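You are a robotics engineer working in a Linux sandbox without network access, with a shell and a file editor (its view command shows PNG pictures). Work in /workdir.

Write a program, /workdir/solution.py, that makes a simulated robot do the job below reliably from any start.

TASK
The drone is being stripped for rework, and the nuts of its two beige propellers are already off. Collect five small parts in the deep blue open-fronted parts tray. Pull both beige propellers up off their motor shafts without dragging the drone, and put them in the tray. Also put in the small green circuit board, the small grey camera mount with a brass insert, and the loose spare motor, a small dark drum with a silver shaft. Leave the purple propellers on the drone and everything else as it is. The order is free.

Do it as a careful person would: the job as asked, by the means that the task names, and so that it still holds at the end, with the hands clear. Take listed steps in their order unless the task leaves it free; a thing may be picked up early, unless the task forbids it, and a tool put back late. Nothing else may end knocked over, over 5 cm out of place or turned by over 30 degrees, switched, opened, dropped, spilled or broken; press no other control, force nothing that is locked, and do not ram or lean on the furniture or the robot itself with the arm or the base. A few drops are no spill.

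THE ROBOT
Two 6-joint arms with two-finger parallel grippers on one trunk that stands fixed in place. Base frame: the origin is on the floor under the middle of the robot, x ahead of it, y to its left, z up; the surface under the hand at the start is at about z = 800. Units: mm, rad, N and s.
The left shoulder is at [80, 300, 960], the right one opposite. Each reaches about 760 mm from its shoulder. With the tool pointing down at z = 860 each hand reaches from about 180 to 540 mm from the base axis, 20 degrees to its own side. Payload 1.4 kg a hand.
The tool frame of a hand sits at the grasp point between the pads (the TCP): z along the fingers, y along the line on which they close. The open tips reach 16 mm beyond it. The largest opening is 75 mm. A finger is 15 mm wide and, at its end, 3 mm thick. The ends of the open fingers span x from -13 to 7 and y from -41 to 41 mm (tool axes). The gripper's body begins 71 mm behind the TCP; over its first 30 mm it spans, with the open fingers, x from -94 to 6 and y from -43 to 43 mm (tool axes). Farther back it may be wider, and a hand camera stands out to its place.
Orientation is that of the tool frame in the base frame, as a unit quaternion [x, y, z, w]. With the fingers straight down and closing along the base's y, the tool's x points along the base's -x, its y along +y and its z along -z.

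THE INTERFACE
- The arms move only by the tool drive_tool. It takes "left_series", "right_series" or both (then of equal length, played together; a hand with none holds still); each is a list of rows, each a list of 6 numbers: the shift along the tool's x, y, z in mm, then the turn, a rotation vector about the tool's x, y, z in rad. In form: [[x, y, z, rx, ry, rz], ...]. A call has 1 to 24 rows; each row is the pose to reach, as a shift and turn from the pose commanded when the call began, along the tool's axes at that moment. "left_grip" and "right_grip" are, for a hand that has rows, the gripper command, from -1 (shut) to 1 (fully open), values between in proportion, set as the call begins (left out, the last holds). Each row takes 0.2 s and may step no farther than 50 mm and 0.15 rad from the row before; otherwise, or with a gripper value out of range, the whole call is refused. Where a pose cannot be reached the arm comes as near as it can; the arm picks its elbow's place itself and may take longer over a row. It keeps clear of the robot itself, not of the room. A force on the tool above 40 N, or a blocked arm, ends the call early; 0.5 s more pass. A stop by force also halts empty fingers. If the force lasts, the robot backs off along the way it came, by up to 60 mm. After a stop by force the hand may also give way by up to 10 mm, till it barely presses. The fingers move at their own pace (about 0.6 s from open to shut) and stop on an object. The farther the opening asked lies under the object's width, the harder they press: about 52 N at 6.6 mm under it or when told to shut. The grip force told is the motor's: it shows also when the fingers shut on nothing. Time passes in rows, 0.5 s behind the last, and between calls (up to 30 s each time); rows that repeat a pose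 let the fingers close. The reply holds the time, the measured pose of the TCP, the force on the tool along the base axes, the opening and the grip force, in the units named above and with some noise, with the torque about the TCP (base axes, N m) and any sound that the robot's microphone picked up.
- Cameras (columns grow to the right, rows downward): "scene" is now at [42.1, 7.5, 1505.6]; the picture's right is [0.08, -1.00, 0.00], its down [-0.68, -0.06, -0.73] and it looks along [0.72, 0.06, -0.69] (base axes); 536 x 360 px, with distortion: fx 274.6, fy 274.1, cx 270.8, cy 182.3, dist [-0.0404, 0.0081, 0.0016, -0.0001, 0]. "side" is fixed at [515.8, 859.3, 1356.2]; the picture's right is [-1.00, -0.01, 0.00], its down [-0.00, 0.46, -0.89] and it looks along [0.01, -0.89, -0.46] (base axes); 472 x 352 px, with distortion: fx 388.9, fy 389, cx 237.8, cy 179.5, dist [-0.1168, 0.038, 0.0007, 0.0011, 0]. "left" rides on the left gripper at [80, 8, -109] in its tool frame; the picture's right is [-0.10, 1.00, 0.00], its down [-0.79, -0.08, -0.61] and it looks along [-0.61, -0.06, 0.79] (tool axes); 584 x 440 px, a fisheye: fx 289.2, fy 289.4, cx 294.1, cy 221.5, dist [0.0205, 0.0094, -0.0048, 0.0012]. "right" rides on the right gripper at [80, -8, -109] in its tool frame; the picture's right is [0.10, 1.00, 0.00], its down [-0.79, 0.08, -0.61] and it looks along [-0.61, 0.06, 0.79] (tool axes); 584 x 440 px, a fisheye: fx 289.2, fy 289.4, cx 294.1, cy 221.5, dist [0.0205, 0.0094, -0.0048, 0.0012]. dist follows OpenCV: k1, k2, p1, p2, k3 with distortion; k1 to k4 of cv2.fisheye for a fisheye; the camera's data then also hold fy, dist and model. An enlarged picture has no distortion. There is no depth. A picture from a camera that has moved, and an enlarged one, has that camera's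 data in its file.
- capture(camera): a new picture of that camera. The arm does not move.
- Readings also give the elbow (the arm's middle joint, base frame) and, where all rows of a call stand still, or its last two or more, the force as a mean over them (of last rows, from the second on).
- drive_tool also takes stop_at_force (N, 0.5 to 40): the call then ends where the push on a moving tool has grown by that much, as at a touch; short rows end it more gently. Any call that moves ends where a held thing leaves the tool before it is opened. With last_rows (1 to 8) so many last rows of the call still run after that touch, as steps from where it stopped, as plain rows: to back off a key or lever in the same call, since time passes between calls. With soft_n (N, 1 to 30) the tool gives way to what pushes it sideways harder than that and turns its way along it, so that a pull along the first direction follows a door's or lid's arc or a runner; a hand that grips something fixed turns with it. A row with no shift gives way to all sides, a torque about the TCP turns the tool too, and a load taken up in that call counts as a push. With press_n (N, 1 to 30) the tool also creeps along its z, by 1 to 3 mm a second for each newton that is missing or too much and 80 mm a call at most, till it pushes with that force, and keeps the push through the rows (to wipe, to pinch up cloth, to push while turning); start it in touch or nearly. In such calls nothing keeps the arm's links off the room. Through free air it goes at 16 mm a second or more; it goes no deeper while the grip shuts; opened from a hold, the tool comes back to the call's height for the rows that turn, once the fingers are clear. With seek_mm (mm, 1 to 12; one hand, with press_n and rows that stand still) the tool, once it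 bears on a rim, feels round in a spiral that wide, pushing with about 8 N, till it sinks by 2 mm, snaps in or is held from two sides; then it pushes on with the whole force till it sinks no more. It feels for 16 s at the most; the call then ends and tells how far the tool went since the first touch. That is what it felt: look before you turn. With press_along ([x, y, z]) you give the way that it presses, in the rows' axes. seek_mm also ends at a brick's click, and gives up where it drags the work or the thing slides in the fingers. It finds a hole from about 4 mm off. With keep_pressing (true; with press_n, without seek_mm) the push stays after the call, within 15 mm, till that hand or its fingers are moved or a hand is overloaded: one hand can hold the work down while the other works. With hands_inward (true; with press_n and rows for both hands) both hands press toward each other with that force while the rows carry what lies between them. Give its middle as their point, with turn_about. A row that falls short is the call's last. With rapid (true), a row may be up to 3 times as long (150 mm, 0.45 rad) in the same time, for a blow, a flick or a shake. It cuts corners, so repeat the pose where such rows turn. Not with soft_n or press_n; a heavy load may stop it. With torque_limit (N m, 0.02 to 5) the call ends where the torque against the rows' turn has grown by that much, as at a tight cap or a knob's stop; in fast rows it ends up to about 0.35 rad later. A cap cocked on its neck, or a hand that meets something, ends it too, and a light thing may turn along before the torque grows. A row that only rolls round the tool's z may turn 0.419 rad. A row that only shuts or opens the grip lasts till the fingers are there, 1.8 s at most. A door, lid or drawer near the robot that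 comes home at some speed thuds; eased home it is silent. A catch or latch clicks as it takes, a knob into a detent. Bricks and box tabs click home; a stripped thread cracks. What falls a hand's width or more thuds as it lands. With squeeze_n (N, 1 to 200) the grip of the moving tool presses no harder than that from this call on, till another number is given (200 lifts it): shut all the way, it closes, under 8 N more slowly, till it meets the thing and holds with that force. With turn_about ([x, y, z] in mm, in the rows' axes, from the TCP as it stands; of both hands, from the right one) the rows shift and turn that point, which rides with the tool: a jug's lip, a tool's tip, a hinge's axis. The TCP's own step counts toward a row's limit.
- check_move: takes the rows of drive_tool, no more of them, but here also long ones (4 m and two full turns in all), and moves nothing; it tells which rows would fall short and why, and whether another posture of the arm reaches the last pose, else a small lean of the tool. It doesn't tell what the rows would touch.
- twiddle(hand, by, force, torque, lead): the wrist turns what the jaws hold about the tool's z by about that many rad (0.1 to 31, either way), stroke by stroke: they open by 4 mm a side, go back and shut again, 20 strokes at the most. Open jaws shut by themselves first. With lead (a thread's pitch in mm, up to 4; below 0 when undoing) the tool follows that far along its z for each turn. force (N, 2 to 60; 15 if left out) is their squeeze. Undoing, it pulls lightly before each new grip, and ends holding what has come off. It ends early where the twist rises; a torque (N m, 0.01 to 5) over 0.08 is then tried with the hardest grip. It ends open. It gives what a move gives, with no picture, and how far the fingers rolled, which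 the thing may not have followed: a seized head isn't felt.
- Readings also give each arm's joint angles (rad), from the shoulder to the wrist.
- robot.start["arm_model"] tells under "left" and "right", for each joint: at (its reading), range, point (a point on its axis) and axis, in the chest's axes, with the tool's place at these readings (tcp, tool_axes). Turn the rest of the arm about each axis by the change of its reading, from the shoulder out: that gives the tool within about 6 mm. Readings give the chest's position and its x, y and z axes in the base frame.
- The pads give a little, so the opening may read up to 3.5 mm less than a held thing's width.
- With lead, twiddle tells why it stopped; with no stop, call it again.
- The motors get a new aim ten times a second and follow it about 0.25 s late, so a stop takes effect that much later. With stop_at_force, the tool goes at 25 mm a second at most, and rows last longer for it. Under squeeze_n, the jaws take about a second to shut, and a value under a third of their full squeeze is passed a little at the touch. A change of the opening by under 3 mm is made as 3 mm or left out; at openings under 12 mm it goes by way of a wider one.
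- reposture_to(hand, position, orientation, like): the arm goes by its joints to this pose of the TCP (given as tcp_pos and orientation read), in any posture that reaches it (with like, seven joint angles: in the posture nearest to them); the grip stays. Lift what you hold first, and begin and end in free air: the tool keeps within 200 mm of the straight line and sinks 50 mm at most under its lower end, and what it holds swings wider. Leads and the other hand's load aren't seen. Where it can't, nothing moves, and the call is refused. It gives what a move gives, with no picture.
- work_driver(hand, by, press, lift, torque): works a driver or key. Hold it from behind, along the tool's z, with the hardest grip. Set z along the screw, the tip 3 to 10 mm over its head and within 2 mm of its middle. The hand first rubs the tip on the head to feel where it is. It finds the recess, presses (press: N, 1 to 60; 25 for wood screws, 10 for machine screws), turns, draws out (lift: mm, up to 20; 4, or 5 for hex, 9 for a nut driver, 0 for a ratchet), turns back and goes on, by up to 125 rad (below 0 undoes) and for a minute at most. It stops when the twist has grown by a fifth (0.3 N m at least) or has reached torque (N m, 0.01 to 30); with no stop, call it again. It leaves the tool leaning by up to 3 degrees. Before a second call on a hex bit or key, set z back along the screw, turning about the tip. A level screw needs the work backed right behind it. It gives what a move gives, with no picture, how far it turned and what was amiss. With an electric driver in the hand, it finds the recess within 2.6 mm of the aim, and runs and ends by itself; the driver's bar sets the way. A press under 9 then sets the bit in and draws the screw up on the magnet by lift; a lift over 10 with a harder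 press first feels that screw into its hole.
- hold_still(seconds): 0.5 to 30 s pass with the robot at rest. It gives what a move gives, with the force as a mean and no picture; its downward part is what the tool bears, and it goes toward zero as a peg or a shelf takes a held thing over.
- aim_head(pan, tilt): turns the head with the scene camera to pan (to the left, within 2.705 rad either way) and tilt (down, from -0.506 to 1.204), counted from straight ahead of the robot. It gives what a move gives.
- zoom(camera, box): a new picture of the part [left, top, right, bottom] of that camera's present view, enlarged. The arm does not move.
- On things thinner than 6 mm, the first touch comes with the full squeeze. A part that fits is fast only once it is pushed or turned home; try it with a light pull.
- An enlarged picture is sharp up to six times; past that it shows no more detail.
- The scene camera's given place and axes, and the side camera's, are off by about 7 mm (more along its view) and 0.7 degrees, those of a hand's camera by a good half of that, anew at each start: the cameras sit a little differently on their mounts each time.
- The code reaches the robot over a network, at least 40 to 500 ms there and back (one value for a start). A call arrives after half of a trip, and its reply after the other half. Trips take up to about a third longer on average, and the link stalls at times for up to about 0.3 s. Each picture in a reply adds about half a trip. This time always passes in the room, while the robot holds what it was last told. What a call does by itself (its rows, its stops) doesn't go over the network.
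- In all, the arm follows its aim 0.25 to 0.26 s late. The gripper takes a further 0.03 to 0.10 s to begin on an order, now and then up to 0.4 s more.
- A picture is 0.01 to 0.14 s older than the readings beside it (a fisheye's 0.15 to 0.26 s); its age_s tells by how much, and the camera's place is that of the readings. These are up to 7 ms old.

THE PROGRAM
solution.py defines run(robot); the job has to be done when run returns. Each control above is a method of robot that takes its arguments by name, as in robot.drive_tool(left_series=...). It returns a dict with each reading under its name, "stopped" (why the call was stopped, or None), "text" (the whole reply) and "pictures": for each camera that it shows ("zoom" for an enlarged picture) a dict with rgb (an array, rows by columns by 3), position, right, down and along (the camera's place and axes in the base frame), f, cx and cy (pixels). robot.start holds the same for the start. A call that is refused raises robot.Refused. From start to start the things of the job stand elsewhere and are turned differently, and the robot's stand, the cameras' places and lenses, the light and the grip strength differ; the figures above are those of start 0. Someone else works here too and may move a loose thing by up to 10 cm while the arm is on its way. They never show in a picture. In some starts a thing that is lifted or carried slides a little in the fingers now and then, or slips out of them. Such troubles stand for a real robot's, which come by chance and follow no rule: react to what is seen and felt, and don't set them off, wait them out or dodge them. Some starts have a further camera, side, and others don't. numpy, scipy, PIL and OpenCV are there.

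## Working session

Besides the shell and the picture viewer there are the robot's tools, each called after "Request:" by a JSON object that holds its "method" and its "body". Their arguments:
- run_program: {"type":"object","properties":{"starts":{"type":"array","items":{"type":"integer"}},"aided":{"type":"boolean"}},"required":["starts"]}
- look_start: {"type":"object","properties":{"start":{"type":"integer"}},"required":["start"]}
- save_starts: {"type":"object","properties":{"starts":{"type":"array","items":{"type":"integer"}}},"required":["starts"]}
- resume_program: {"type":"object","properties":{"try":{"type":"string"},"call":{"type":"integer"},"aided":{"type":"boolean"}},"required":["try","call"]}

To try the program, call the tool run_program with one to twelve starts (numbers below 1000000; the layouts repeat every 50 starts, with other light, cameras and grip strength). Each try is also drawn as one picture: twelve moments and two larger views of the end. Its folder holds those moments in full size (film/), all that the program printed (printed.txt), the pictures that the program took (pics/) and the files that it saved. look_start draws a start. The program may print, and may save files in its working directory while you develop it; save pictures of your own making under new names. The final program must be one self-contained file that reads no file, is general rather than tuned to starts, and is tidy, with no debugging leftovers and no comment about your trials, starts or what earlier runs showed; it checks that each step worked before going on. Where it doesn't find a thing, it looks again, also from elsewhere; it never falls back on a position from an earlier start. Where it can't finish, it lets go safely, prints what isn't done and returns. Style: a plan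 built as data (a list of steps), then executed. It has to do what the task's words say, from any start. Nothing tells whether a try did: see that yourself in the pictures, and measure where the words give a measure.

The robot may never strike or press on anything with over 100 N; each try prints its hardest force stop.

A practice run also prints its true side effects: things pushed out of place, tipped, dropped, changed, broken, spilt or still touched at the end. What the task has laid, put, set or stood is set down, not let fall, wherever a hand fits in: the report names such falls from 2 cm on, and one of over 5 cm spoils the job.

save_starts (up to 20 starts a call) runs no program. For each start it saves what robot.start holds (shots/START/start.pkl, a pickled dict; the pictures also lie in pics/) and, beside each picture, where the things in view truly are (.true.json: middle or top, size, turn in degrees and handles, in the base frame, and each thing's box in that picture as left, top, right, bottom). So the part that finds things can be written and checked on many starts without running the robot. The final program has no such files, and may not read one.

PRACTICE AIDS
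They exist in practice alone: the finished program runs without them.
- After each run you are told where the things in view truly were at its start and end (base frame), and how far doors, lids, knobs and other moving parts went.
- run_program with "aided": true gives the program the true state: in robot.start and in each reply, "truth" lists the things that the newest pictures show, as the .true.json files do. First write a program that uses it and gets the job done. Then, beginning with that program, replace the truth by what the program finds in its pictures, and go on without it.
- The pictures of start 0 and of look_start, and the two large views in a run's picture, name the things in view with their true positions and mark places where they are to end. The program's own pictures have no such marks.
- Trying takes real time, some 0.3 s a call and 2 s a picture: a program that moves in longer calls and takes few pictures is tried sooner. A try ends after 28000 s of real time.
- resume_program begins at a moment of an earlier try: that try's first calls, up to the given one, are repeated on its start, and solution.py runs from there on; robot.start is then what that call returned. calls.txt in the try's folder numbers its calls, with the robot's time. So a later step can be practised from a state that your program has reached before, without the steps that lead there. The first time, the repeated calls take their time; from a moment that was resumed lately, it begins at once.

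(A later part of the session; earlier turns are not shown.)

```bash
cd /workdir; cat src/50_grasp.py src/60_job.py
```

```text
# ---------------------------------------------------------------- choosing grips and places

@dataclass
class Part:
    """A kind of part: its finder and least score, its shape as points, its grips as (point, heading, width),
    and the hand's leans in degrees, the best first."""
    find: object
    least: float
    period: float
    shape: np.ndarray
    grips: list
    grip_height: float
    spares: tuple = (30, 18)
    squeeze: float = 30.0
    width_tolerance: float = 7.0
    aim_tolerance: float = 5.0
    leans: tuple = (0, -14, -7, 7, 14, 21, 28, 35, 42)


def slab(length, width, low, high):
    return np.array([(x, y, z) for x in spaced(-length / 2, length / 2, 8) for y in spaced(-width / 2, width / 2, 8)
                     for z in (low, high)])


def drum(radius, low, high):
    return np.vstack([r * RING[::3] + z * UP for r in (radius / 2, radius) for z in (low, high)])


QUARTERS, CENTRE = np.arange(4) * np.pi / 2, np.zeros(3)
BLADES = np.vstack([(slab(56, 12, 1.5, 5.5) + [37, 0, 0]) @ turn(a * UP).T for a in THIRDS])
PARTS = {
    "board": Part(find_boards, 0.0, np.pi / 2, slab(36, 36, 0, 3), [(CENTRE, a, 36.0) for a in QUARTERS], 3.0),
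    "mount": Part(find_mounts, 0.7, np.pi, np.vstack([slab(44, 32, 0, 4), drum(6, 4, 20)]),
                  [(CENTRE, a, width) for a, width in zip(QUARTERS, (32.0, 44.0) * 2)], 4.0),
    "motor": Part(find_motors, 0.9, 1e-9, np.vstack([drum(DRUM_RADIUS, 0, DRUM_HEIGHT), drum(2.5, DRUM_HEIGHT, 33)]),
                  [(CENTRE, a, 28.0) for a in rad(np.arange(0, 360, 15))], DRUM_HEIGHT),
    "propeller": Part(find_propellers, 0.0, 2 * np.pi / 3, np.vstack([drum(6.5, 0, HUB_HEIGHT), BLADES]),
                      [(0.5 * heading(a), a, 13.0) for a in THIRDS], 5.0,
                      spares=(62, 50), squeeze=20.0, width_tolerance=2.6, aim_tolerance=2.5, leans=(35, 28, 42)),
}
PAD = np.array([(x, 0.0, z) for z in np.arange(16.0, -8, -1) for x in np.arange(z - 21, 7.1)])
HOVER, BLADE_OPENING, BLADE_APPROACH = 90.0, 20.0, 23.0


@dataclass
class Grip:
    """The hand's pose on a thing, the thing's width there, and the opening to come and go with."""
    pose: Pose
    width: float
    opening: float
    score: float


class Held:
    """A thing that a hand took at a pose: its pose, shape (load) and own up (level) in the hand's frame."""

    def __init__(self, thing, pose, width, by_blade=False):
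        self.kind, self.width, self.by_blade = thing.kind, width, by_blade
        self.pose = pose.inverse() @ thing.pose
        self.load, self.level = as_balls(self.pose.carry(PARTS[thing.kind].shape)), self.pose.R[:, 2]

    def laid(self, pose):
        """How the thing lies on the bench once the hand has let it go at this pose."""
        rest = pose @ self.pose
        return Thing(self.kind, np.r_[rest.p[:2], BENCH], np.arctan2(rest.R[1, 0], rest.R[0, 0]))


def outline_box(thing):
    shape = PARTS[thing.kind].shape
    low, high = shape.min(0), shape.max(0)
    return box(thing, (low[0], high[0]), (low[1], high[1]), thing.p[2] + high[2])


def column(arm, pose, heights):
    """Read poses straight above a pose, leaned where the reach asks for it; or None."""
    reads = [reachable(arm, pose.shifted(UP * height)) for height in heights]
    return None if any(read is None for read in reads) else reads


def top_grip(arm, thing, room):
    """The best grip from above with the fingertips on the bench; or None."""
    part, best = PARTS[thing.kind], None
    for (point, angle, width), lean in itertools.product(part.grips, rad(part.leans)):
        R = tool_axes(thing.yaw + angle, lean)
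        pad = PAD @ R.T
        tip = pad[:, 2].min()
        middle = pad[pad[:, 2] < tip + part.grip_height].mean(0)
        pose = Pose(thing.pose.carry(point) - [middle[0], middle[1], tip], R)
        slack = arm.slack(arm.as_read(pose))
        reads = column(arm, pose, (0, 30, 60, HOVER)) if slack > 0.1 else None
        if not reads:
            continue
        seen = room.in_sight((arm.as_true(reads[-1]) @ arm.camera).p, thing.p + 20 * RING[::6])
        for spare in part.spares:
            gap = min(room.clearance(arm, read, width + spare) for read in reads)
            score = (min(gap, 16) + spare / 6 - 20 * abs(lean - rad(part.leans[0])) + 20 * min(slack, 0.4) - width / 6
                     + 8 * seen - arm.doubt(pose))
            if gap > 3 and (best is None or score > best.score):
                best = Grip(pose, width, width + spare, score)
    return best


def blade_grip(arm, propeller, room, drone):
    """The hand's pose to take a mounted propeller by the two faces of a blade, from its high edge; or None.

    Where room is short, the fingers may lie a little askew of the blade.
    """
    def cost(radius, askew, steeper, sweep):
        return 0.4 * (42 - radius) + 25 * abs(askew) + 40 * abs(steeper) + 6 * abs(sweep)

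    best, best_score = None, -np.inf
    options = itertools.product((42, 35), rad([0, -10 * arm.sign]), rad([0, -6, 6]), rad(np.arange(-37.5, 46, 7.5)))
    for radius, askew, steeper, sweep in sorted(options, key=lambda option: cost(*option)):
        if best_score > 20 - cost(radius, askew, steeper, sweep):
            break
        for angle, flip in itertools.product(propeller.yaw + THIRDS, (1, -1)):
            blade, pitch = heading(angle + askew), BLADE_PITCH + steeper
            chord = -heading(angle + askew + arm.sign * np.pi / 2) * np.cos(pitch) - UP * np.sin(pitch)
            y, z = flip * np.cross(chord, blade), np.cos(sweep) * chord - np.sin(sweep) * blade
            R = np.array([np.cross(y, z), y, z]).T
            pose = Pose(propeller.p + radius * heading(angle) + UP * (HUB_HEIGHT / 2 + 1.5) - R @ [-1, 0, 5], R)
            if arm.slack(pose) < -0.2:
                continue
            reads = [arm.as_read(pose.shifted(shift)) for shift in (0, -BLADE_APPROACH * z, 30 * UP, 40 * UP - BLADE_APPROACH * z)]
            slack = min(map(arm.slack, reads))
            if slack > 0.02 and min(drone.clearance(arm, read, BLADE_OPENING) for read in reads) > 0:
                gap = min(room.clearance(arm, read, BLADE_OPENING) for read in reads)
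                score = min(gap, 16) + 20 * min(slack, 0.2) - cost(radius, askew, steeper, sweep) - arm.doubt(pose)
                if gap > -8 and score > best_score:
                    best, best_score = pose, score
    return best


class Heap:
    """The heights of what lies in the tray, over the tray's own x and y."""

    CELL = 2.0

    def __init__(self):
        self.heights = np.full((161, 161), TRAY_FLOOR, np.float32)

    def _cells(self, points):
        cells = np.clip(np.round(points[..., :2] / self.CELL).astype(int) + 80, 0, 160)
        return cells[..., 0], cells[..., 1]

    def under(self, points):
        return self.heights[self._cells(points)]

    def add(self, points):
        tops = np.zeros_like(self.heights)
        np.maximum.at(tops, self._cells(points), points[:, 2])
        self.heights = np.maximum(self.heights, cv2.dilate(tops, disc(3)))


def tray_place(arm, load, level, opening, tray, heap, room, outward):
    """Where in the tray to let a load go, as the hand's pose in the tray's frame; or None.

    level is the load's own up in the hand's frame; outward rates places away from the tray's front half.
    """
    spots = level_grid((-96, 97), (-48, 49), 0, 8.0).reshape(-1, 1, 3)
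    walls = Room(tray_boxes(Thing("tray", UP * BENCH)))
    walls.boxes = walls.boxes[1:]
    ends, rest = hand_shape(round(opening), arm.sign)
    balls, options = np.vstack([load, ends, rest]), []
    for half, yaw, lean, side in itertools.product((0, np.pi), rad([-14, 0, 14]), rad([-24, -12, 0, 12, 24]), rad([-14, 0, 14])):
        R = tool_axes(half + yaw, lean, side)
        points = balls[:, :3] @ R.T + spots
        low = points[:, :len(load) + len(ends)]
        lift = (heap.under(low) - low[..., 2]).max(1)
        points[..., 2] += lift[:, None]
        fall = points[:, :len(load), 2].mean(1) - TRAY_FLOOR - np.mean((load[:, :3] @ level) - (load[:, :3] @ level).min())
        flat = np.c_[points.reshape(-1, 3) + UP * BENCH, np.tile(balls[:, 3], len(spots))]
        gap = walls.gaps(flat).reshape(len(spots), -1).min(1)
        middle = points[:, :len(load)].mean(1)
        score = np.minimum(gap, 13) - 0.35 * fall - 4 * abs(side) - 25 * (1 - (R @ level)[2]) + outward(middle)
        options += [(score[i], gap[i], Pose(spots[i, 0] + UP * lift[i], R)) for i in np.flatnonzero(gap > 6)]
    for _, gap, place in sorted(options, key=lambda option: -option[0]):
        pose = tray.pose @ place
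        reads = column(arm, pose, np.arange(0, TRAY_HEIGHT + 30, 12)) if arm.slack(arm.as_read(pose)) > 0.05 else None
        if reads and all(room.clearance(arm, read, opening, load) > min(gap, 13) - 3 for read in reads):
            return place
    return None


def press_pose(arm, seat, room, drone):
    """Shut fingertips on a bare motor's top, just before its shaft, coming as steeply as the reach allows; or None."""
    best, best_score = None, -np.inf
    for pitch, swing, roll in itertools.product(rad(np.arange(45, 19, -5)), rad([0, -15, 15]), (np.pi / 2, -np.pi / 2)):
        toward = np.arctan2(*(seat - arm.root)[1::-1]) + swing
        R = tool_axes(toward, np.pi / 2 - pitch) @ turn(roll * UP)
        pose = Pose(seat - 8 * heading(toward) + 1.5 * UP - R @ [1, 0, 16], R)
        reads = [arm.as_read(pose.shifted(UP * height)) for height in (-15, 30, 0)]
        if min(map(arm.slack, reads)) > 0.03 and drone.clearance(arm, reads[1], 0) > 8:
            gap = min(room.clearance(arm, read, 0) for read in reads[1:])
            score = min(gap, 28) + 30 * pitch - 12 * abs(swing)
            if gap > 0 and score > best_score:
                best, best_score = pose, score
    return best


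def bench_places(arm, held, spots, room):
    """For each spot that has one, the hand's best pose to set a load down there, about as level as it was."""
    middle, ends = held.load[:, :3].mean(0), hand_shape(round(held.width), arm.sign)[0]
    level = Rotation.align_vectors([UP], [held.level])[0].as_matrix()
    steeper = np.cross(level[:, 2], -UP)
    steeper = steeper / max(np.linalg.norm(steeper), 0.1)
    for spot in spots:
        best = None
        for yaw, tilt in itertools.product(rad(np.arange(0, 360, 15)), rad([0, 8, 13, 18])):
            R = turn(yaw * UP) @ turn(steeper * tilt) @ level
            lowest = (np.vstack([held.load, ends])[:, :3] @ R[2]).min()
            pose = Pose(np.r_[(spot - R @ middle)[:2], BENCH - lowest], R)
            reads = [arm.as_read(pose.shifted(shift)) for shift in (0, 60 * UP, -30 * R[:, 2])]
            slack = min(map(arm.slack, reads))
            if slack > 0.05:
                gap = min(room.clearance(arm, read, held.width + 14, held.load) for read in reads)
                score = min(gap, 16) - 30 * tilt + 10 * min(slack, 0.4)
                if gap > 9 and (best is None or score > best[0]):
                    best = score, pose
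        if best:
            yield best[1]


# ---------------------------------------------------------------- what is known, and getting about

PARKED = {"left": [0.7, -0.4, 1.55, 0.5, 0.5, 0.0], "right": [0.0, -0.4, 1.55, 0.5, -0.25, 0.0]}
HEAD_AIMS = ((0.12, 0.95), (0.0, 0.88), (0.25, 1.0))
WANTED = {"mount": 1, "motor": 1, "board": 1, "propeller": 2}
EMPTY = 0.2


class Job:
    def __init__(self, robot):
        self.robot = robot
        self.left, self.right = self.arms = Arm(robot, "left"), Arm(robot, "right")
        self.left.partner, self.right.partner = self.right, self.left
        self.first_views = [arm.own_view(robot.start["pictures"][arm.side]) for arm in self.arms]
        self.head = self.map = self.tray = self.drone = self.blue = None
        self.mappings, self.tray_doubts = 0, 0
        self.mounted, self.loosened, self.resisted = {}, set(), set()
        self.loose, self.unseen, self.held, self.slipped = [], [], {}, {}
        self.heap, self.placed = Heap(), collections.Counter()

    def room(self, arm, without=None, drone=True):
        boxes = [outline_box(thing) for thing in self.loose + list(self.mounted.values()) if thing is not without]
        boxes += (tray_boxes(self.tray) if self.tray else []) + (drone_boxes(self.drone) if self.drone and drone else [])
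        return Room(boxes, whole_arm(arm.partner, arm.partner.read_pose(), arm.partner.opening()))

    def stowed(self, kind):
        """How many parts of a kind were put in the tray and have not been seen outside it since."""
        outside = self.loose + list(self.mounted.values()) + list(self.held.values())
        return min(self.placed[kind], WANTED[kind] - sum(thing.kind == kind for thing in outside))

    def seat(self, side):
        """Where the propeller on that side rests on its motor."""
        return self.drone.pose.carry([0, getattr(self, side).sign * MOTOR_SPACING / 2, 0])

    def in_tray(self, point, margin=0.0):
        return (abs(self.tray.pose.local(point)[:2]) < np.array([TRAY_LENGTH, TRAY_WIDTH]) / 2 + margin).all()

    def check_held(self, arm):
        held = self.held.get(arm.side)
        if held and arm.opening() < EMPTY:
            del self.held[arm.side]
            self.slipped[held.kind] = arm.pose().p
            raise Trouble(f"the {held.kind} slipped from the fingers")

    # -- moving

    def travel(self, arm, goal, opening=None):
        """Through free air to a read pose, ending at rest."""
        held = self.held.get(arm.side)
        way = goal and free_way(arm, goal, self.room(arm), max(arm.opening(), opening or 0), held and held.load)
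        if not way:
            raise Trouble(f"no free way for the {arm.side} arm")
        arm.drive(way + way[-1:] * 2, opening)
        self.check_held(arm)

    def rise(self, arm):
        """Straight up, to above the tray's rim."""
        pose = arm.pose()
        heights = np.arange(15, BENCH + TRAY_HEIGHT + 70 - pose.p[2], 15)
        reads = [read for read in (reachable(arm, pose.shifted(UP * height), rad(45)) for height in heights) if read]
        if reads:
            arm.drive(thinned(arm.commanded, reads))

    def fold(self, arm):
        goal = arm.links(PARKED[arm.side])[0]
        if np.linalg.norm(arm.commanded.p - goal.p) > 15:
            self.travel(arm, goal)

    def park(self, arm):
        """Fold an arm out of the way; where the other one bars it, that one goes first."""
        try:
            self.fold(arm)
        except Trouble:
            self.fold(arm.partner)
            self.fold(arm)

    # -- looking

    def look(self, arm):
        """A hand camera's picture, which also tells where the hand truly is."""
        held = self.held.get(arm.side)
        view = arm.look(held and held.load)
        fix = self.map.locate(view, 28 if arm.located else 45)
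        if fix:
            p0 = arm.pose()  # dev
            arm.correct(fix)
            dbg("fix", arm.side, p0.twist_to(arm.pose()) * [1, 1, 1, 57, 57, 57], len(fix.rays))  # dev
        else:  # dev
            dbg("nofix", arm.side)  # dev
        return view.placed(arm.pose() @ arm.camera)

    def parts_in(self, view, area, kind):
        """Parts of a kind that lie on the bench before the drone."""
        part = PARTS[kind]
        found = [thing for thing in part.find(view, area)
                 if thing.score > part.least and not self.in_tray(thing.p) and self.drone.pose.local(thing.p)[0] < -40]
        mounts = [thing for thing in self.loose if thing.kind == "mount" and kind == "motor"]
        return [thing for thing in found if all(np.linalg.norm(thing.p - mount.p) > 28 for mount in mounts)]

    def look_for(self, arm, thing):
        """The thing as a hand's camera sees it now. Missing it is trouble, unless the head has since seen it there again."""
        view = self.look(arm)
        seen = min(self.parts_in(view, around(thing.p, 160), thing.kind), key=lambda t: np.linalg.norm(t.p - thing.p), default=None)
        dbg("seen", thing.kind, seen and (seen.p - thing.p, round(np.degrees(wrap(seen.yaw - thing.yaw, PARTS[thing.kind].period))), round(float(seen.score), 2)))  # dev
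        if seen:
            return replace(seen, yaw=thing.yaw + wrap(seen.yaw - thing.yaw, PARTS[thing.kind].period))
        if any(np.linalg.norm(place - thing.p) < 12 for place in self.unseen):
            return thing
        if not self.room(arm, thing).in_sight(view.pose.p, thing.p + 20 * RING[::6]):
            return thing
        self.unseen.append(thing.p)
        raise Trouble(f"the {thing.kind} is not where it was")

    def survey(self):
        """With both arms out of the way, find the tray, the drone's propellers and the loose parts."""
        for arm in self.arms:
            self.park(arm)
        self.take_stock(self.head.survey())

    def take_stock(self, view):
        tray = find_tray(view)
        if not tray:
            raise Trouble("the tray is not to be seen")
        self.tray, self.blue = tray, cv2.dilate(tray_colour(self.head.wide.rgb), disc(3)) > 0
        if self.loosened:
            self.mounted = {side: thing for side in ("left", "right")
                            for thing in find_propellers(view, around(self.seat(side), 70), MOUNTED_LEVEL)
                            if np.linalg.norm(thing.p - self.seat(side)) < 14}
        else:
            self.mounted = dict(zip(("left", "right"), front_propellers(view)))
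            self.drone = drone_at(self.mounted["left"].p, self.mounted["right"].p)
        self.loose = []
        for kind in WANTED:
            self.loose += self.parts_in(view, WORK_AREA, kind)
        dbg("survey", self.tray.p, np.degrees(self.tray.yaw).round(), round(self.tray.score, 2), *[(t.kind, t.p, round(np.degrees(t.yaw)), round(float(t.score), 2)) for t in self.loose + list(self.mounted.values())])  # dev

    def tray_moved(self):
        """Whether the head camera sees the tray's blue beside where the last survey had it."""
        view = self.head.capture()
        near = cv2.dilate(tray_outline(view, self.tray), disc(30)) > 0
        beside = (tray_colour(view.rgb) > 0) & near & ~self.blue
        dbg("blue beside", cv2.morphologyEx(beside.astype(np.uint8), cv2.MORPH_OPEN, disc(1)).sum())  # dev
        return cv2.morphologyEx(beside.astype(np.uint8), cv2.MORPH_OPEN, disc(1)).sum() > 70


def front_propellers(view):
    """The left and the right one of two beige propellers that stand a motor spacing apart."""
    found = find_propellers(view, ((480, 880), (-420, 320)), MOUNTED_LEVEL)
    pairs = [(a, b) for a, b in itertools.permutations(found, 2) if abs(a.p[1] - b.p[1] - MOTOR_SPACING) < 20
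             and abs(np.linalg.norm(a.p - b.p) - MOTOR_SPACING) < 14]
    if not pairs:
        raise Trouble("the drone's beige propellers are not to be seen")
    return min(pairs, key=lambda pair: pair[0].p[0] + pair[1].p[0])


def drone_at(left, right):
    x, y, _ = left - right
    return Thing("drone", (left + right) / 2, np.arctan2(y, x) - np.pi / 2)


def get_bearings(job):
    """Raise the arms, seat the cameras, map the bench and find the things."""
    for arm in job.arms:
        job.rise(arm)
        job.park(arm)
        arm.calibrate_camera()
        dbg("camera", arm.camera.p)  # dev
    job.head = Head(job.robot, *HEAD_AIMS[job.mappings % len(HEAD_AIMS)])
    job.mappings += 1
    view = job.head.survey()
    rough = BenchMap(view)
    fixes = [fix for fix in (rough.locate(first, 40) for first in job.first_views) if fix]
    hubs = np.array([propeller.p + UP * HUB_HEIGHT / 2 for propeller in front_propellers(view)])
    job.head.mend(true_seat(view.pose, fixes, hubs, MOTOR_SPACING))
    view = view.placed(view.pose.nudged(job.head.twist))
    dbg("seat", len(fixes), job.head.twist * [1, 1, 1, 57, 57, 57])  # dev
    job.take_stock(view)
    job.map = BenchMap(view)


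def recover(job):
    """Get both hands clear, keeping what they hold, and take a fresh look."""
    for arm in job.arms:
        with contextlib.suppress(Trouble):
            job.check_held(arm)
        job.rise(arm)
    if job.map:
        job.survey()


def search(job, kind):
    """Look along the bench with the hands' cameras, which see behind what hides a part from the head."""
    for y in (150, 330, 510, -50, -250):
        arm = job.left if y > 0 else job.right
        job.park(arm.partner)
        spot = np.array([job.drone.p[0] - 280, y, BENCH + TRAY_HEIGHT + 50])
        with contextlib.suppress(Trouble):
            job.travel(arm, reachable(arm, Pose(spot, tool_axes(np.arctan2(*(spot - arm.root)[1::-1])))), FULL_OPENING)
            found = job.parts_in(job.look(arm), around(spot + [80, 0, 0], 240), kind)
            if found:
                job.loose += found
                return
```

```bash
cd /workdir; cat src/70_skills.py src/80_plan.py; cat dev/log.py dev/build.sh dev/show.sh
```

```text
# ---------------------------------------------------------------- handling parts

def stays(thing, seen):
    """Take in a new sighting; tells whether it is close to the one before."""
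    close = np.linalg.norm(seen.p - thing.p) < 10 and abs(seen.yaw - thing.yaw) < rad(10)
    thing.p, thing.yaw = seen.p, seen.yaw
    return close


def approach(job, arm, thing):
    """Bring the open hand close over a loose thing, following it if it is moved; gives the grip."""
    for _ in range(4):
        grip = top_grip(arm, thing, job.room(arm, thing))
        if not grip:
            raise Trouble(f"the {arm.side} hand has no way to the {thing.kind}")
        hold = thing.pose.inverse() @ grip.pose
        dbg("grip", thing.kind, arm.side, "lean", round(np.degrees(np.arccos(-grip.pose.R[2, 2]))), grip.width, grip.opening, round(grip.score))  # dev
        job.travel(arm, reachable(arm, grip.pose.shifted(HOVER * UP)), grip.opening)
        if stays(thing, job.look_for(arm, thing)):
            pose = thing.pose @ hold
            arm.glide(column(arm, pose, [65, 42]))
            if stays(thing, job.look_for(arm, thing)):
                return replace(grip, pose=thing.pose @ hold)
            arm.glide(column(arm, pose, [HOVER]))
    raise Trouble(f"the {thing.kind} does not stay put")


def pick(job, arm, thing):
    """Take a loose thing off the bench from above."""
    part, grip = PARTS[thing.kind], approach(job, arm, thing)
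    pose = grip.pose
    for _ in range(3):
        arm.glide(column(arm, pose, [26, 14]), 8.0)
        arm.lean_on(pose, 7)
        miss = pose.local(arm.pose().p)
        dbg("down", miss, T(arm, thing.kind))  # dev
        if np.hypot(miss[0], miss[1] / 2) < part.aim_tolerance:
            break
    else:
        arm.mishaps.append(pose)
        raise Trouble(f"the fingers do not come down round the {thing.kind}")
    width = arm.grip(0, part.squeeze, 8)
    dbg("shut", width, pose.local(arm.pose().p), T(arm, thing.kind))  # dev
    if abs(width - grip.width) > part.width_tolerance:
        arm.grip(grip.opening)
        arm.mishaps.append(pose)
        raise Trouble(f"the fingers missed the {thing.kind}")
    job.loose = [other for other in job.loose if other is not thing]
    job.held[arm.side] = Held(thing, pose, width)
    job.slipped.pop(thing.kind, None)
    arm.glide(column(arm, pose, [25, 55, HOVER]))
    dbg("up", arm.opening(), T(arm, thing.kind))  # dev
    job.check_held(arm)


def put_in_tray(job, arm):
    held = job.held[arm.side]
    opening, above = held.width + 14, TRAY_HEIGHT + 30
    tall = held.kind in ("motor", "mount")
    place = tray_place(arm, held.load, held.level, opening, job.tray, job.heap, job.room(arm),
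                       lambda middle: tall * 0.06 * np.hypot(middle[:, 0] - 40, 1.5 * middle[:, 1]))
    if not place:
        raise Trouble("no room for the hand in the tray")
    job.travel(arm, reachable(arm, (job.tray.pose @ place).shifted(above * UP)))
    tray = follow_tray(job.look(arm), job.tray)
    dbg("tray", tray and (tray.p - job.tray.p, np.degrees(tray.yaw - job.tray.yaw).round(1), round(tray.score, 3)), place.p)  # dev
    if (job.tray_moved() or not tray) and job.tray_doubts < 2:
        job.tray_doubts += 1
        raise Trouble("the tray does not seem to be where it was")
    job.tray_doubts = 0
    pose = (tray or job.tray).pose @ place
    for heights in ([above], [120, 85, 50], [25, 10]):
        arm.glide(column(arm, pose, heights))
    arm.lean_on(pose, 3)
    dbg("placed", pose.twist_to(arm.pose()) * [1, 1, 1, 57, 57, 57], arm.opening(), T(arm, held.kind))  # dev
    job.check_held(arm)
    arm.grip(opening)
    del job.held[arm.side]
    job.heap.add(place.carry(held.load[:, :3]))
    job.placed[held.kind] += 1
    arm.glide(column(arm, pose, [25, 50, 85, 120, above]))
    dbg("out", T(arm, held.kind))  # dev


def clear_spots(job, arm, radius):
    """Bare places on the bench, for a part of this radius, that the left hand reaches; the best first."""
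    spots = level_grid(*WORK_AREA, BENCH, 10.0).reshape(-1, 3)
    reach, own_reach = (np.linalg.norm((spots - one.root)[:, :2], axis=1) for one in (job.left, arm))
    ahead = job.drone.pose.local(spots)[:, 0]
    things = Room([outline_box(thing) for thing in job.loose] + [box(job.tray, (-118, 118), (-75, 75), BENCH + TRAY_HEIGHT)])
    spare = things.gaps(as_balls(spots)) - radius
    fit = (spare > 15) & (ahead > BENCH_EDGE + 15 + radius) & (ahead < -100 - radius) & (reach > 280) & (reach < 580) & (own_reach < 680)
    score = np.minimum(spare, 75) - np.maximum(reach - 480, 0) - 0.3 * abs(ahead + 230)
    return [spot.p for spot in distinct([Thing("spot", spots[i], score=score[i]) for i in np.flatnonzero(fit)], 28)[:40]]


def set_down(job, arm):
    """Lay what a hand holds on a clear part of the bench, so that the left hand can take it from above."""
    held = job.held[arm.side]
    job.park(arm.partner)
    spots = clear_spots(job, arm, np.linalg.norm(PARTS[held.kind].shape[:, :2], axis=1).max())
    still_things = Room(job.room(arm).boxes)
    poses = bench_places(arm, held, spots, job.room(arm))
    pose = next((pose for pose in poses if top_grip(job.left, held.laid(pose), still_things)), None)
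    if not pose:
        raise Trouble(f"no room on the bench for the {held.kind}")
    dbg("set down at", pose.p, "pitch", np.degrees(np.arcsin(-pose.R[2, 2])).round(), "tilt", np.degrees(np.arccos(min(1, (pose.R @ held.level)[2]))).round())  # dev
    job.travel(arm, arm.as_read(pose.shifted(60 * UP)))
    job.look(arm)
    arm.glide(column(arm, pose, [35]))
    arm.glide(column(arm, pose, [18, 8]))
    arm.lean_on(pose, 0)
    dbg("laid", pose.twist_to(arm.pose()) * [1, 1, 1, 57, 57, 57], arm.opening(), T(arm, held.kind))  # dev
    arm.grip(held.width + 12)
    del job.held[arm.side]
    back = pose.shifted(-32 * pose.R[:, 2])
    arm.glide([arm.as_read(back)], 6.0, touching=True)
    dbg("back", T(arm, held.kind))  # dev
    arm.glide(column(arm, back, [50]))


def on_bench(job, kind):
    return max((thing for thing in job.loose if thing.kind == kind), key=lambda thing: thing.score, default=None)


def collect(job, kind):
    """Get one more part of this kind into the tray, which only the left hand reaches."""
    left = job.left
    for side, held in list(job.held.items()):
        if side == "right" or held.by_blade or held.kind != kind:
            set_down(job, getattr(job, side))
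            job.survey()
    if "left" not in job.held:
        if kind == "propeller" and job.stowed(kind) + len(job.mounted) >= WANTED[kind]:
            raise Trouble("no propeller is off the drone")
        if not on_bench(job, kind):
            search(job, kind)
        thing = on_bench(job, kind)
        if not thing and kind in job.slipped and job.in_tray(job.slipped.pop(kind), 40):
            job.placed[kind] += 1
            return
        if not thing:
            raise Trouble(f"the {kind} is not to be seen")
        arm = left if top_grip(left, thing, job.room(left, thing)) else job.right
        job.park(arm.partner)
        pick(job, arm, thing)
    if "left" in job.held:
        put_in_tray(job, left)


# ---------------------------------------------------------------- pulling a propeller

def drone_poses(job):
    """For each hand, its pose on its propeller's blade or on its bare motor. The left one has less room, so it chooses first."""
    poses, drone = {}, Room(drone_boxes(job.drone))
    for arm in job.arms:
        propeller = job.mounted.get(arm.side)
        room = job.room(arm, propeller, drone=False)
        if poses:
            room.balls = np.vstack([whole_arm(job.left, read, BLADE_OPENING) for read in column(job.left, poses[job.left], [0, 60]) or []]
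                                   + [room.balls])
        poses[arm] = (blade_grip(arm, propeller, room, drone) if propeller else
                      press_pose(arm, np.r_[job.seat(arm.side)[:2], BELL_LEVEL], room, drone))
        if not poses[arm]:
            raise Trouble(f"the {arm.side} hand has no way to the drone")
    return poses


@contextlib.contextmanager
def blade_taken(job, arm, pose):
    """Grip the mounted propeller on this arm's side by a blade; afterwards let go, unless it has come off."""
    propeller = job.mounted[arm.side]  # dev
    dbg("blade", arm.side, pose.p - propeller.p, "pitch", np.degrees(np.arcsin(-pose.R[2, 2])).round(), "x", pose.R[:, 0], "gap", round(job.room(arm, propeller, False).clearance(arm, arm.as_read(pose), 20)))  # dev
    back = pose.shifted(-BLADE_APPROACH * pose.R[:, 2])
    job.travel(arm, reachable(arm, back.shifted(80 * UP)), BLADE_OPENING)
    job.look(arm)
    arm.glide(column(arm, back, [45, 20]))
    job.look(arm)
    if arm.settle(back) > 4.5:
        arm.mishaps.append(pose)
        raise Trouble(f"something keeps the {arm.side} hand from the blade")
    pops = arm.pops
    try:
        arm.glide([arm.as_read(pose)], 4.0, touching=True)
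        dbg("at", pose.twist_to(arm.pose()) * [1, 1, 1, 57, 57, 57], T(arm, "propeller"), T(arm, "drone"))  # dev
        width = arm.grip(0, 60, 7) if np.linalg.norm(arm.pose().p - pose.p) < 7 else 0
        dbg("shut", width, pose.twist_to(arm.pose()) * [1, 1, 1, 57, 57, 57], T(arm, "propeller"), T(arm, "drone"))  # dev
        if not EMPTY < width < 5:
            arm.mishaps.append(pose)
            raise Trouble(f"the {arm.side} fingers missed the blade")
        yield lambda: arm.pops > pops or arm.side in job.loosened
    finally:
        if arm.pops > pops:
            job.loosened.add(arm.side)
        if arm.side not in job.held:
            arm.glide([arm.read_pose().shifted(min(0, pose.p[2] - arm.pose().p[2]) * UP)], 4.0, touching=True)
            dbg("eased", pose.twist_to(arm.pose()) * [1, 1, 1, 57, 57, 57], T(arm, "propeller"), T(arm, "drone"))  # dev
            arm.grip(BLADE_OPENING)
            clear = back.shifted(-6 * pose.R[:, 2])
            arm.glide([arm.as_read(back), arm.as_read(clear.shifted(6 * UP))], 5.0, touching=True)
            arm.glide(column(arm, clear, [35, 80]))
            dbg("released", T(arm, "propeller"), T(arm, "drone"))  # dev


@contextlib.contextmanager
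def blade_held(job, arm, pose):
    """Hold the drone down by a blade of the propeller on this arm's side."""
    with blade_taken(job, arm, pose):
        arm.push_by(-16 * UP)
        yield


@contextlib.contextmanager
def motor_pressed(job, arm, pose):
    """Hold the drone down with shut fingertips on the bare motor on this arm's side."""
    job.travel(arm, reachable(arm, pose.shifted(80 * UP)), 0)
    job.look(arm)
    arm.glide(column(arm, pose, [55, 35]))
    job.look(arm)
    arm.glide(column(arm, pose, [22]))
    try:
        arm.lean_on(pose, 3)
        height = arm.pose().p[2] - pose.p[2]
        arm.lean_on(pose, 13 - height)
        dbg("pressed", round(height, 1), pose.twist_to(arm.pose()) * [1, 1, 1, 57, 57, 57], pose.R[:, 0], pose.R[:, 2])  # dev
        if arm.pose().p[2] - pose.p[2] < -10:
            raise Trouble(f"the {arm.side} fingers missed the bare motor")
        yield
    finally:
        arm.glide([arm.read_pose().shifted(8 * UP)], 4.0, touching=True)
        arm.glide(column(arm, pose, [35, 80]))
        dbg("released", T(arm, "drone"))  # dev


def work_off(job, arm, is_loose):
    """Lift the gripped propeller clear of its shaft, rocking it while it is tight."""
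    start = arm.pose()
    rock = rad(1.0) * unit(np.cross(start.R[:, 2], -UP))
    for count in range(24):
        rise = arm.pose().p[2] - start.p[2]
        if arm.opening() < EMPTY:
            raise Trouble("the blade slipped from the fingers")
        if rise > 28:
            return
        if not is_loose() and (count > 14 or rise > 12 and arm.side not in job.resisted):
            break
        step = 0.3 * arm.pose().twist_to(start)
        step[2] = 4.0
        if not is_loose():
            step[3:] = rock * (count < 10)
        arm.drive(arm.commanded.line_to(reachable(arm, arm.as_true(arm.commanded.nudged(step)), rad(2), -0.04) or arm.commanded, 2.5))
        dbg("lift", start.twist_to(arm.pose()) * [1, 1, 1, 57, 57, 57], arm.opening(), T(arm, "propeller"), T(arm, "drone"))  # dev
    job.resisted.add(arm.side)
    raise Trouble(f"the {arm.side} propeller does not come off")


def pull(job, side):
    """Pull a propeller up off its shaft while the other hand holds the drone down."""
    arm, other = getattr(job, side), getattr(job, side).partner
    for busy in list(job.held):
        set_down(job, getattr(job, busy))
    job.survey()
    if side not in job.mounted:
        raise Trouble(f"the {side} propeller is not to be seen")
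    poses = drone_poses(job)
    pose = poses[arm]
    with (blade_held if other.side in job.mounted else motor_pressed)(job, other, poses[other]):
        dbg("holding", other.reply[other.side + "_force"], T(other, "drone"))  # dev
        with blade_taken(job, arm, pose) as is_loose:
            work_off(job, arm, is_loose)
            job.loosened.add(side)
            job.held[side] = Held(job.mounted.pop(side), pose, arm.opening(), by_blade=True)
            arm.glide(column(arm, pose, [60]))
    job.check_held(arm)


# ---------------------------------------------------------------- the plan

PATIENCE = 1500.0


@dataclass
class Step:
    name: str
    act: object
    done: object
    vital: bool = False


def make_plan(job):
    def stow(name, kind, count=1):
        return Step(f"put {name} in the tray", lambda: collect(job, kind), lambda: job.stowed(kind) >= count)

    def take_off(side):
        return Step(f"pull the {side} beige propeller off", lambda: pull(job, side),
                    lambda: side in job.loosened and side not in job.mounted)

    return [
        Step("find the tray and the drone", lambda: get_bearings(job), lambda: job.map is not None, vital=True),
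        stow("the spare motor", "motor"),
        stow("the camera mount", "mount"),
        stow("the circuit board", "board"),
        take_off("right"),
        stow("the first propeller", "propeller", 1),
        take_off("left"),
        stow("the second propeller", "propeller", 2),
    ]


def carry_out(job, step, tries=5):
    """Act till the step is done; after any trouble get clear and look again."""
    for _ in range(tries):
        if step.done() or job.left.reply["clock"] > PATIENCE:
            break
        dbg("STEP", step.name, job.left.reply["clock"])  # dev
        checkpoint(job)  # dev
        try:
            step.act()
        except Trouble as trouble:
            print(f"{step.name}: {trouble}")
            dbg("TROUBLE", trouble)  # dev
            with contextlib.suppress(Trouble):
                recover(job)
    return step.done()


def finish(job):
    """Lay down whatever is still held, and get both hands clear."""
    for arm in job.arms:
        with contextlib.suppress(Trouble):
            if arm.side in job.held:
                set_down(job, arm)
        with contextlib.suppress(Trouble):
            job.rise(arm)
            job.park(arm)


def run(robot):
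    job = Job(robot)
    job = resumed(job)  # dev
    plan = make_plan(job)
    for _ in range(3):
        for step in plan:
            if not carry_out(job, step) and step.vital:
                break
        with contextlib.suppress(Trouble):
            recover(job)
        if all(step.done() for step in plan):
            break
    finish(job)
    undone = [step.name for step in plan if not step.done()]
    print("Not done: " + "; ".join(undone) if undone else "All five parts are in the tray.")


# ---- development only
import pickle,time,traceback
np.set_printoptions(precision=1,suppress=True,linewidth=190)
_f=open("out.txt","w")
def dbg(*a): print('[%d]'%(len(_LOG)+_BASE[0]),*a,file=_f,flush=True)
_LOG=[];LIMIT=[900,45];_T0=time.time()
class Logged:
    def __init__(s,r): s._r=r;s.start=r.start;s.Refused=r.Refused
    def __getattr__(s,name):
        def f(**kw):
            if len(_LOG)>LIMIT[0] or time.time()-_T0>LIMIT[1]*60: raise SystemExit('dev limit')
            o=getattr(s._r,name)(**kw);_LOG.append((name,kw,o))
            if o.get('stopped'): dbg('STOPPED',o['stopped'])
            for l in o.get('text','').split('\n'):
                if not any(l.startswith(x) for x in('clock','left_','right_','chest','head pan','taken','left joints allow','right joints allow')) and 'times; it has' not in l: dbg('TEXT',l)
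            return o
        return f
_run=run
def run(robot):
    try: _run(Logged(robot))
    except SystemExit: dbg('DEV LIMIT')
    except Exception: dbg(traceback.format_exc());raise
    finally: pickle.dump((robot.start,_LOG),open('log.pkl','wb'))
_N={'board':'circuit board','mount':'printed camera mount','motor':'spare motor','propeller':'propeller','drone':'racing drone'}
def T(arm,kind):
    ts=[t for t in arm.reply.get('truth',[]) if t['name']==_N[kind]]
    if not ts: return ''
    t=min(ts,key=lambda t:np.linalg.norm(np.array(t['centre'])-arm.pose().p))
    return 'T%s'%str([*map(int,t['centre']),int(t['yaw']),int(t['tilt'])])
_OWN={'Job','Arm','Head','BenchMap','View','Pose','Thing','Held','Heap','Grip'}
def checkpoint(job,name=None):
    class P(pickle.Pickler):
        def persistent_id(s,o):
            if o is getattr(job,'first_views',0): return 'None_'
            if o is job.robot: return 'robot'
            if isinstance(o,type) and o.__name__ in _OWN: return o.__name__
    if job.map:
        with open(name or 'ck_%d.pkl'%(len(_LOG)+_BASE[0]),'wb') as f: P(f,2).dump(job)
_BASE=[0]
RESUME=None
def resumed(job): return restore(job.robot,RESUME) if RESUME else job
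def restore(robot,path):
    class U(pickle.Unpickler):
        def persistent_load(s,n): return robot if n=='robot' else None if n=='None_' else globals()[n]
    _BASE[0]=int(path[:-4].split('_')[-1])
    return U(open(path,'rb')).load()
#!/bin/bash
# build.sh [checkpoint [extra.py]]
cd /workdir; cat src/[1-8]*.py $2 dev/log.py > solution.py
[ -n "$1" ] && echo "RESUME='/workdir/$1'" >> solution.py
python3 -c "import ast;ast.parse(open('solution.py').read())"
#!/bin/bash
cd /workdir; R=${1:-$(ls -d runs/* | tail -1)}; sed 's/\.0\b//g;s/np.float[0-9]*//g;s/array//g;s/  */ /g;s/\[ /[/g;s/\. / /g;s/\.\]/]/g' $R/out.txt | cut -c1-${W:-190}
```

```bash
cd /workdir; ls runs | tail -30; cat dev/g_edge.py dev/g_face.py dev/lib.py dev/t32.py dev/edit.py; cat dev/layouts.py; python3 dev/layouts.py 2>&1 | head -40
```

```text
025_start19
025_start21
025_start3
025_start5
025_start6
025_start7
026_start0
026_start1
026_start11
026_start13
026_start19
026_start2
026_start21
026_start3
026_start4
026_start5
026_start6
026_start7
027_start50
027_start51
027_start52
027_start53
027_start54
027_start55
027_start56
027_start57
027_start66
027_start69
027_start75
027_start76
SQ=12
def grasp(a,prop,az,bl):
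    for lean in rad(np.arange(20,80,2)):
        z=tool_axes(az,lean)[:,2];y=unit(np.cross(z,heading(bl)));y*=np.sign(y@heading(az+np.pi/2))
        R=np.array([np.cross(y,z),y,z]).T
        G=Pose(prop.p+heading(bl)*26-R@[3,0,9],R)
        if a.slack(a.as_read(G))>.08: break
    dbg('lean',np.degrees(lean),'y',y*100)
    return G,32
SQ=40;RR=42
def AXIS(a,b): return b if a.side=='right' else np.cross(b,UP)
def BACK(G): return -G.R[:,2]*35
def final(a,G,H):
    a.push_by(G.p-H.p,4);dbg('settle',a.settle(G,2))
def grasp(a,prop,az,bl):
    h=1 if a.side=='left' else -1;al=rad(22);best=None
    for b in prop.yaw+THIRDS:
        cd=-heading(b+h*np.pi/2)*np.cos(al)-UP*np.sin(al);n=np.cross(cd,heading(b))
        for psi in rad(np.arange(-30,61,10)):
            for s in(1,-1):
                z=np.cos(psi)*cd-np.sin(psi)*heading(b);y=s*n;R=np.array([np.cross(y,z),y,z]).T
                G=Pose(prop.p+heading(b)*RR+UP*1.5-R@[-1,0,4],R);r=a.as_read(G)
                c=arm_clearance(a,r,Room([[0,0,0,1,1,0]]),24)
                if a.slack(r)>.1 and c>12:
                    sc=min(c,30)-abs(psi)*10+20*min(a.slack(r),.4)
                    if best is None or sc>best[0]: best=(sc,G,np.degrees([b,psi]),s,c)
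    dbg(best[2:])
    return best[1],20
import glob,pickle,sys,json,time
_src=''.join(open(f).read() for f in sorted(glob.glob('/workdir/src/[1-8]*.py')))
exec(compile(_src,'allsrc','exec'))
open('/tmp/allsrc.py','w').write(_src)
np.set_printoptions(precision=1,suppress=True,linewidth=190)
def load(run): return pickle.load(open(run+'/log.pkl','rb'))
def save(name,rgb): cv2.imwrite('/workdir/view/'+name,np.clip(rgb,0,255).astype(np.uint8)[...,::-1])
def truths(i):
    th={}
    for f in glob.glob(f'/workdir/shots/{i}/pics/000_*.true.json'):
        for t in json.load(open(f))['things']: th[(t['name'],tuple(t['centre']))]=t
    return [th[k] for k in sorted(th)]
class FakeRobot:
    def __init__(s,i): s.start=pickle.load(open(f'/workdir/shots/{i}/start.pkl','rb'))
def survey_of(run):
    d=pickle.load(open(run+'/survey.pkl','rb'));v=View.__new__(View);v.__dict__=d;v.pose=Pose(*d['pose']);return v
def montage(ims,cols,name='g.png',scale=1):
    H=max(i.shape[0] for i in ims);W=max(i.shape[1] for i in ims);t=[]
    for i in ims:
        c=np.zeros((H,W,3),np.uint8);c[:i.shape[0],:i.shape[1]]=np.clip(i,0,255) if i.ndim==3 else np.clip(i,0,255)[...,None];t.append(cv2.resize(c,None,fx=scale,fy=scale,interpolation=cv2.INTER_AREA if scale<1 else cv2.INTER_CUBIC))
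    while len(t)%cols:t.append(np.zeros_like(t[0]))
    save(name,np.vstack([np.hstack(t[r:r+cols]) for r in range(0,len(t),cols)]))
def scatter(x,y,title='',c=None,W=330,H=260,yr=None,xr=None):
    im=np.full((H,W,3),255,np.uint8);x=np.asarray(x,float);y=np.asarray(y,float)
    xr=xr or (x.min(),x.max());yr=yr or tuple(np.percentile(y,[.5,99.5]))
    X=lambda v:int(25+(v-xr[0])/(xr[1]-xr[0]+1e-12)*(W-35));Y=lambda v:int(H-15-(v-yr[0])/(yr[1]-yr[0]+1e-12)*(H-40))
    cv2.line(im,(X(0),0),(X(0),H),(200,200,200));cv2.line(im,(0,Y(0)),(W,Y(0)),(200,200,200))
    c=np.zeros(len(x)) if c is None else (np.asarray(c)-np.min(c))/(np.ptp(c)+1e-12)
    for a,b,k in zip(x,y,c): cv2.circle(im,(X(a),Y(b)),2,(int(255*k),0,int(255*(1-k))),-1)
    cv2.putText(im,f'{title} y {yr[0]:.3g}..{yr[1]:.3g} x {xr[0]:.2g}..{xr[1]:.2g}',(2,12),0,.38,(0,0,0));return im
exec(open('/workdir/dev/lib.py').read());exec(open('/workdir/dev/layouts.py').read())
dbg=lambda *a:None
def mkjob(i):
    L=layout(i);job=Job(FakeRobot(i));job.tray=L['tray'];job.drone=drone_at(L['A'].p,L['B'].p)
    for t in (L['A'],L['B']): t.p[2]=838.5
    job.drone=drone_at(L['A'].p,L['B'].p)
    job.mounted={'left':L['A'],'right':L['B']};job.loose=[]
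    job.left.reply=job.right.reply=r=dict(job.left.reply)
    for a in job.arms:
        P=a.links(PARKED[a.side])[0];r[a.side+'_tcp_pos']=P.p;r[a.side+'_orientation']=Rotation.from_matrix(P.R).as_quat();a.commanded=P
    return job,L
def desc(job,arm,pose):
    pr=job.mounted.get(arm.side);room=job.room(arm,pr,False);rd=arm.as_read(pose)
    q=arm.joints(rd);sl=min(arm.slack(arm.as_read(pose.shifted(h*UP))) for h in(0,30,60))
    return f"{'B%4d'%np.degrees(np.arctan2(*(pose.p-pr.p)[1::-1])) if pr else 'P'} hd {np.degrees(np.arctan2(*pose.R[1::-1,2])):4.0f} pit {np.degrees(np.arcsin(-pose.R[2,2])):2.0f} gap {room.clearance(arm,rd,20 if pr else 0):3.0f} sl {sl:.2f}"
if __name__=='__main__':
  for i in range(29):
    job,L=mkjob(i);out=[f"{i:2d} d{L['d'][:2].astype(int)} T{(L['tray'].p-L['A'].p)[:2].astype(int)} {np.degrees(L['tray'].yaw)%360:3.0f}"]
    try:
        P=drone_poses(job);out+=[desc(job,a,P[a]) for a in job.arms]
    except Trouble as t: out.append(str(t))
    for side in('left','right'):
        m=job.mounted.pop(side)
        try: P=drone_poses(job);a=getattr(job,side);out.append(desc(job,a,P[a]))
        except Trouble as t: out.append(str(t))
        job.mounted[side]=m
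    print(' | '.join(out),flush=True)
def edit(p, pairs):
    p='/workdir/'+p
    s=open(p).read()
    for a,b in pairs:
        if isinstance(a,tuple):
            i=s.index(a[0]);j=s.index(a[1],i) if a[1] else len(s);s=s[:i]+b+s[j:]
        else:
            assert s.count(a)==1,(p,a,s.count(a));s=s.replace(a,b)
    open(p,'w').write(s)
def layout(i):
    T=truths(i);g=lambda n:[t for t in T if t['name']==n]
    P=sorted([t for t in g('propeller') ],key=lambda t:t['centre'][0])
    b=[t for t in P if t['size'][:2]==[102.0,114.0]][0]['centre'];d=np.array([b[0]-696,b[1]+124,0])
    bn=g('parts bin')[0];th=lambda t,k:Thing(k,np.array(t['centre']),rad(t['yaw']))
    tray=Thing('tray',np.array([*bn['centre'][:2],800]),rad(bn['yaw']-90))
    parts={k:[th(t,k) for t in g(n) if t['centre'][2]!=806] for k,n in(('board','circuit board'),('mount','printed camera mount'),('motor','spare motor'))}
    return dict(d=d,A=Thing('propeller',np.array([703,70,842.])+d,rad(4)),B=Thing('propeller',np.array([698,-111,842.])+d,rad(33)),tray=tray,**{k:v[0] for k,v in parts.items() if v})
```

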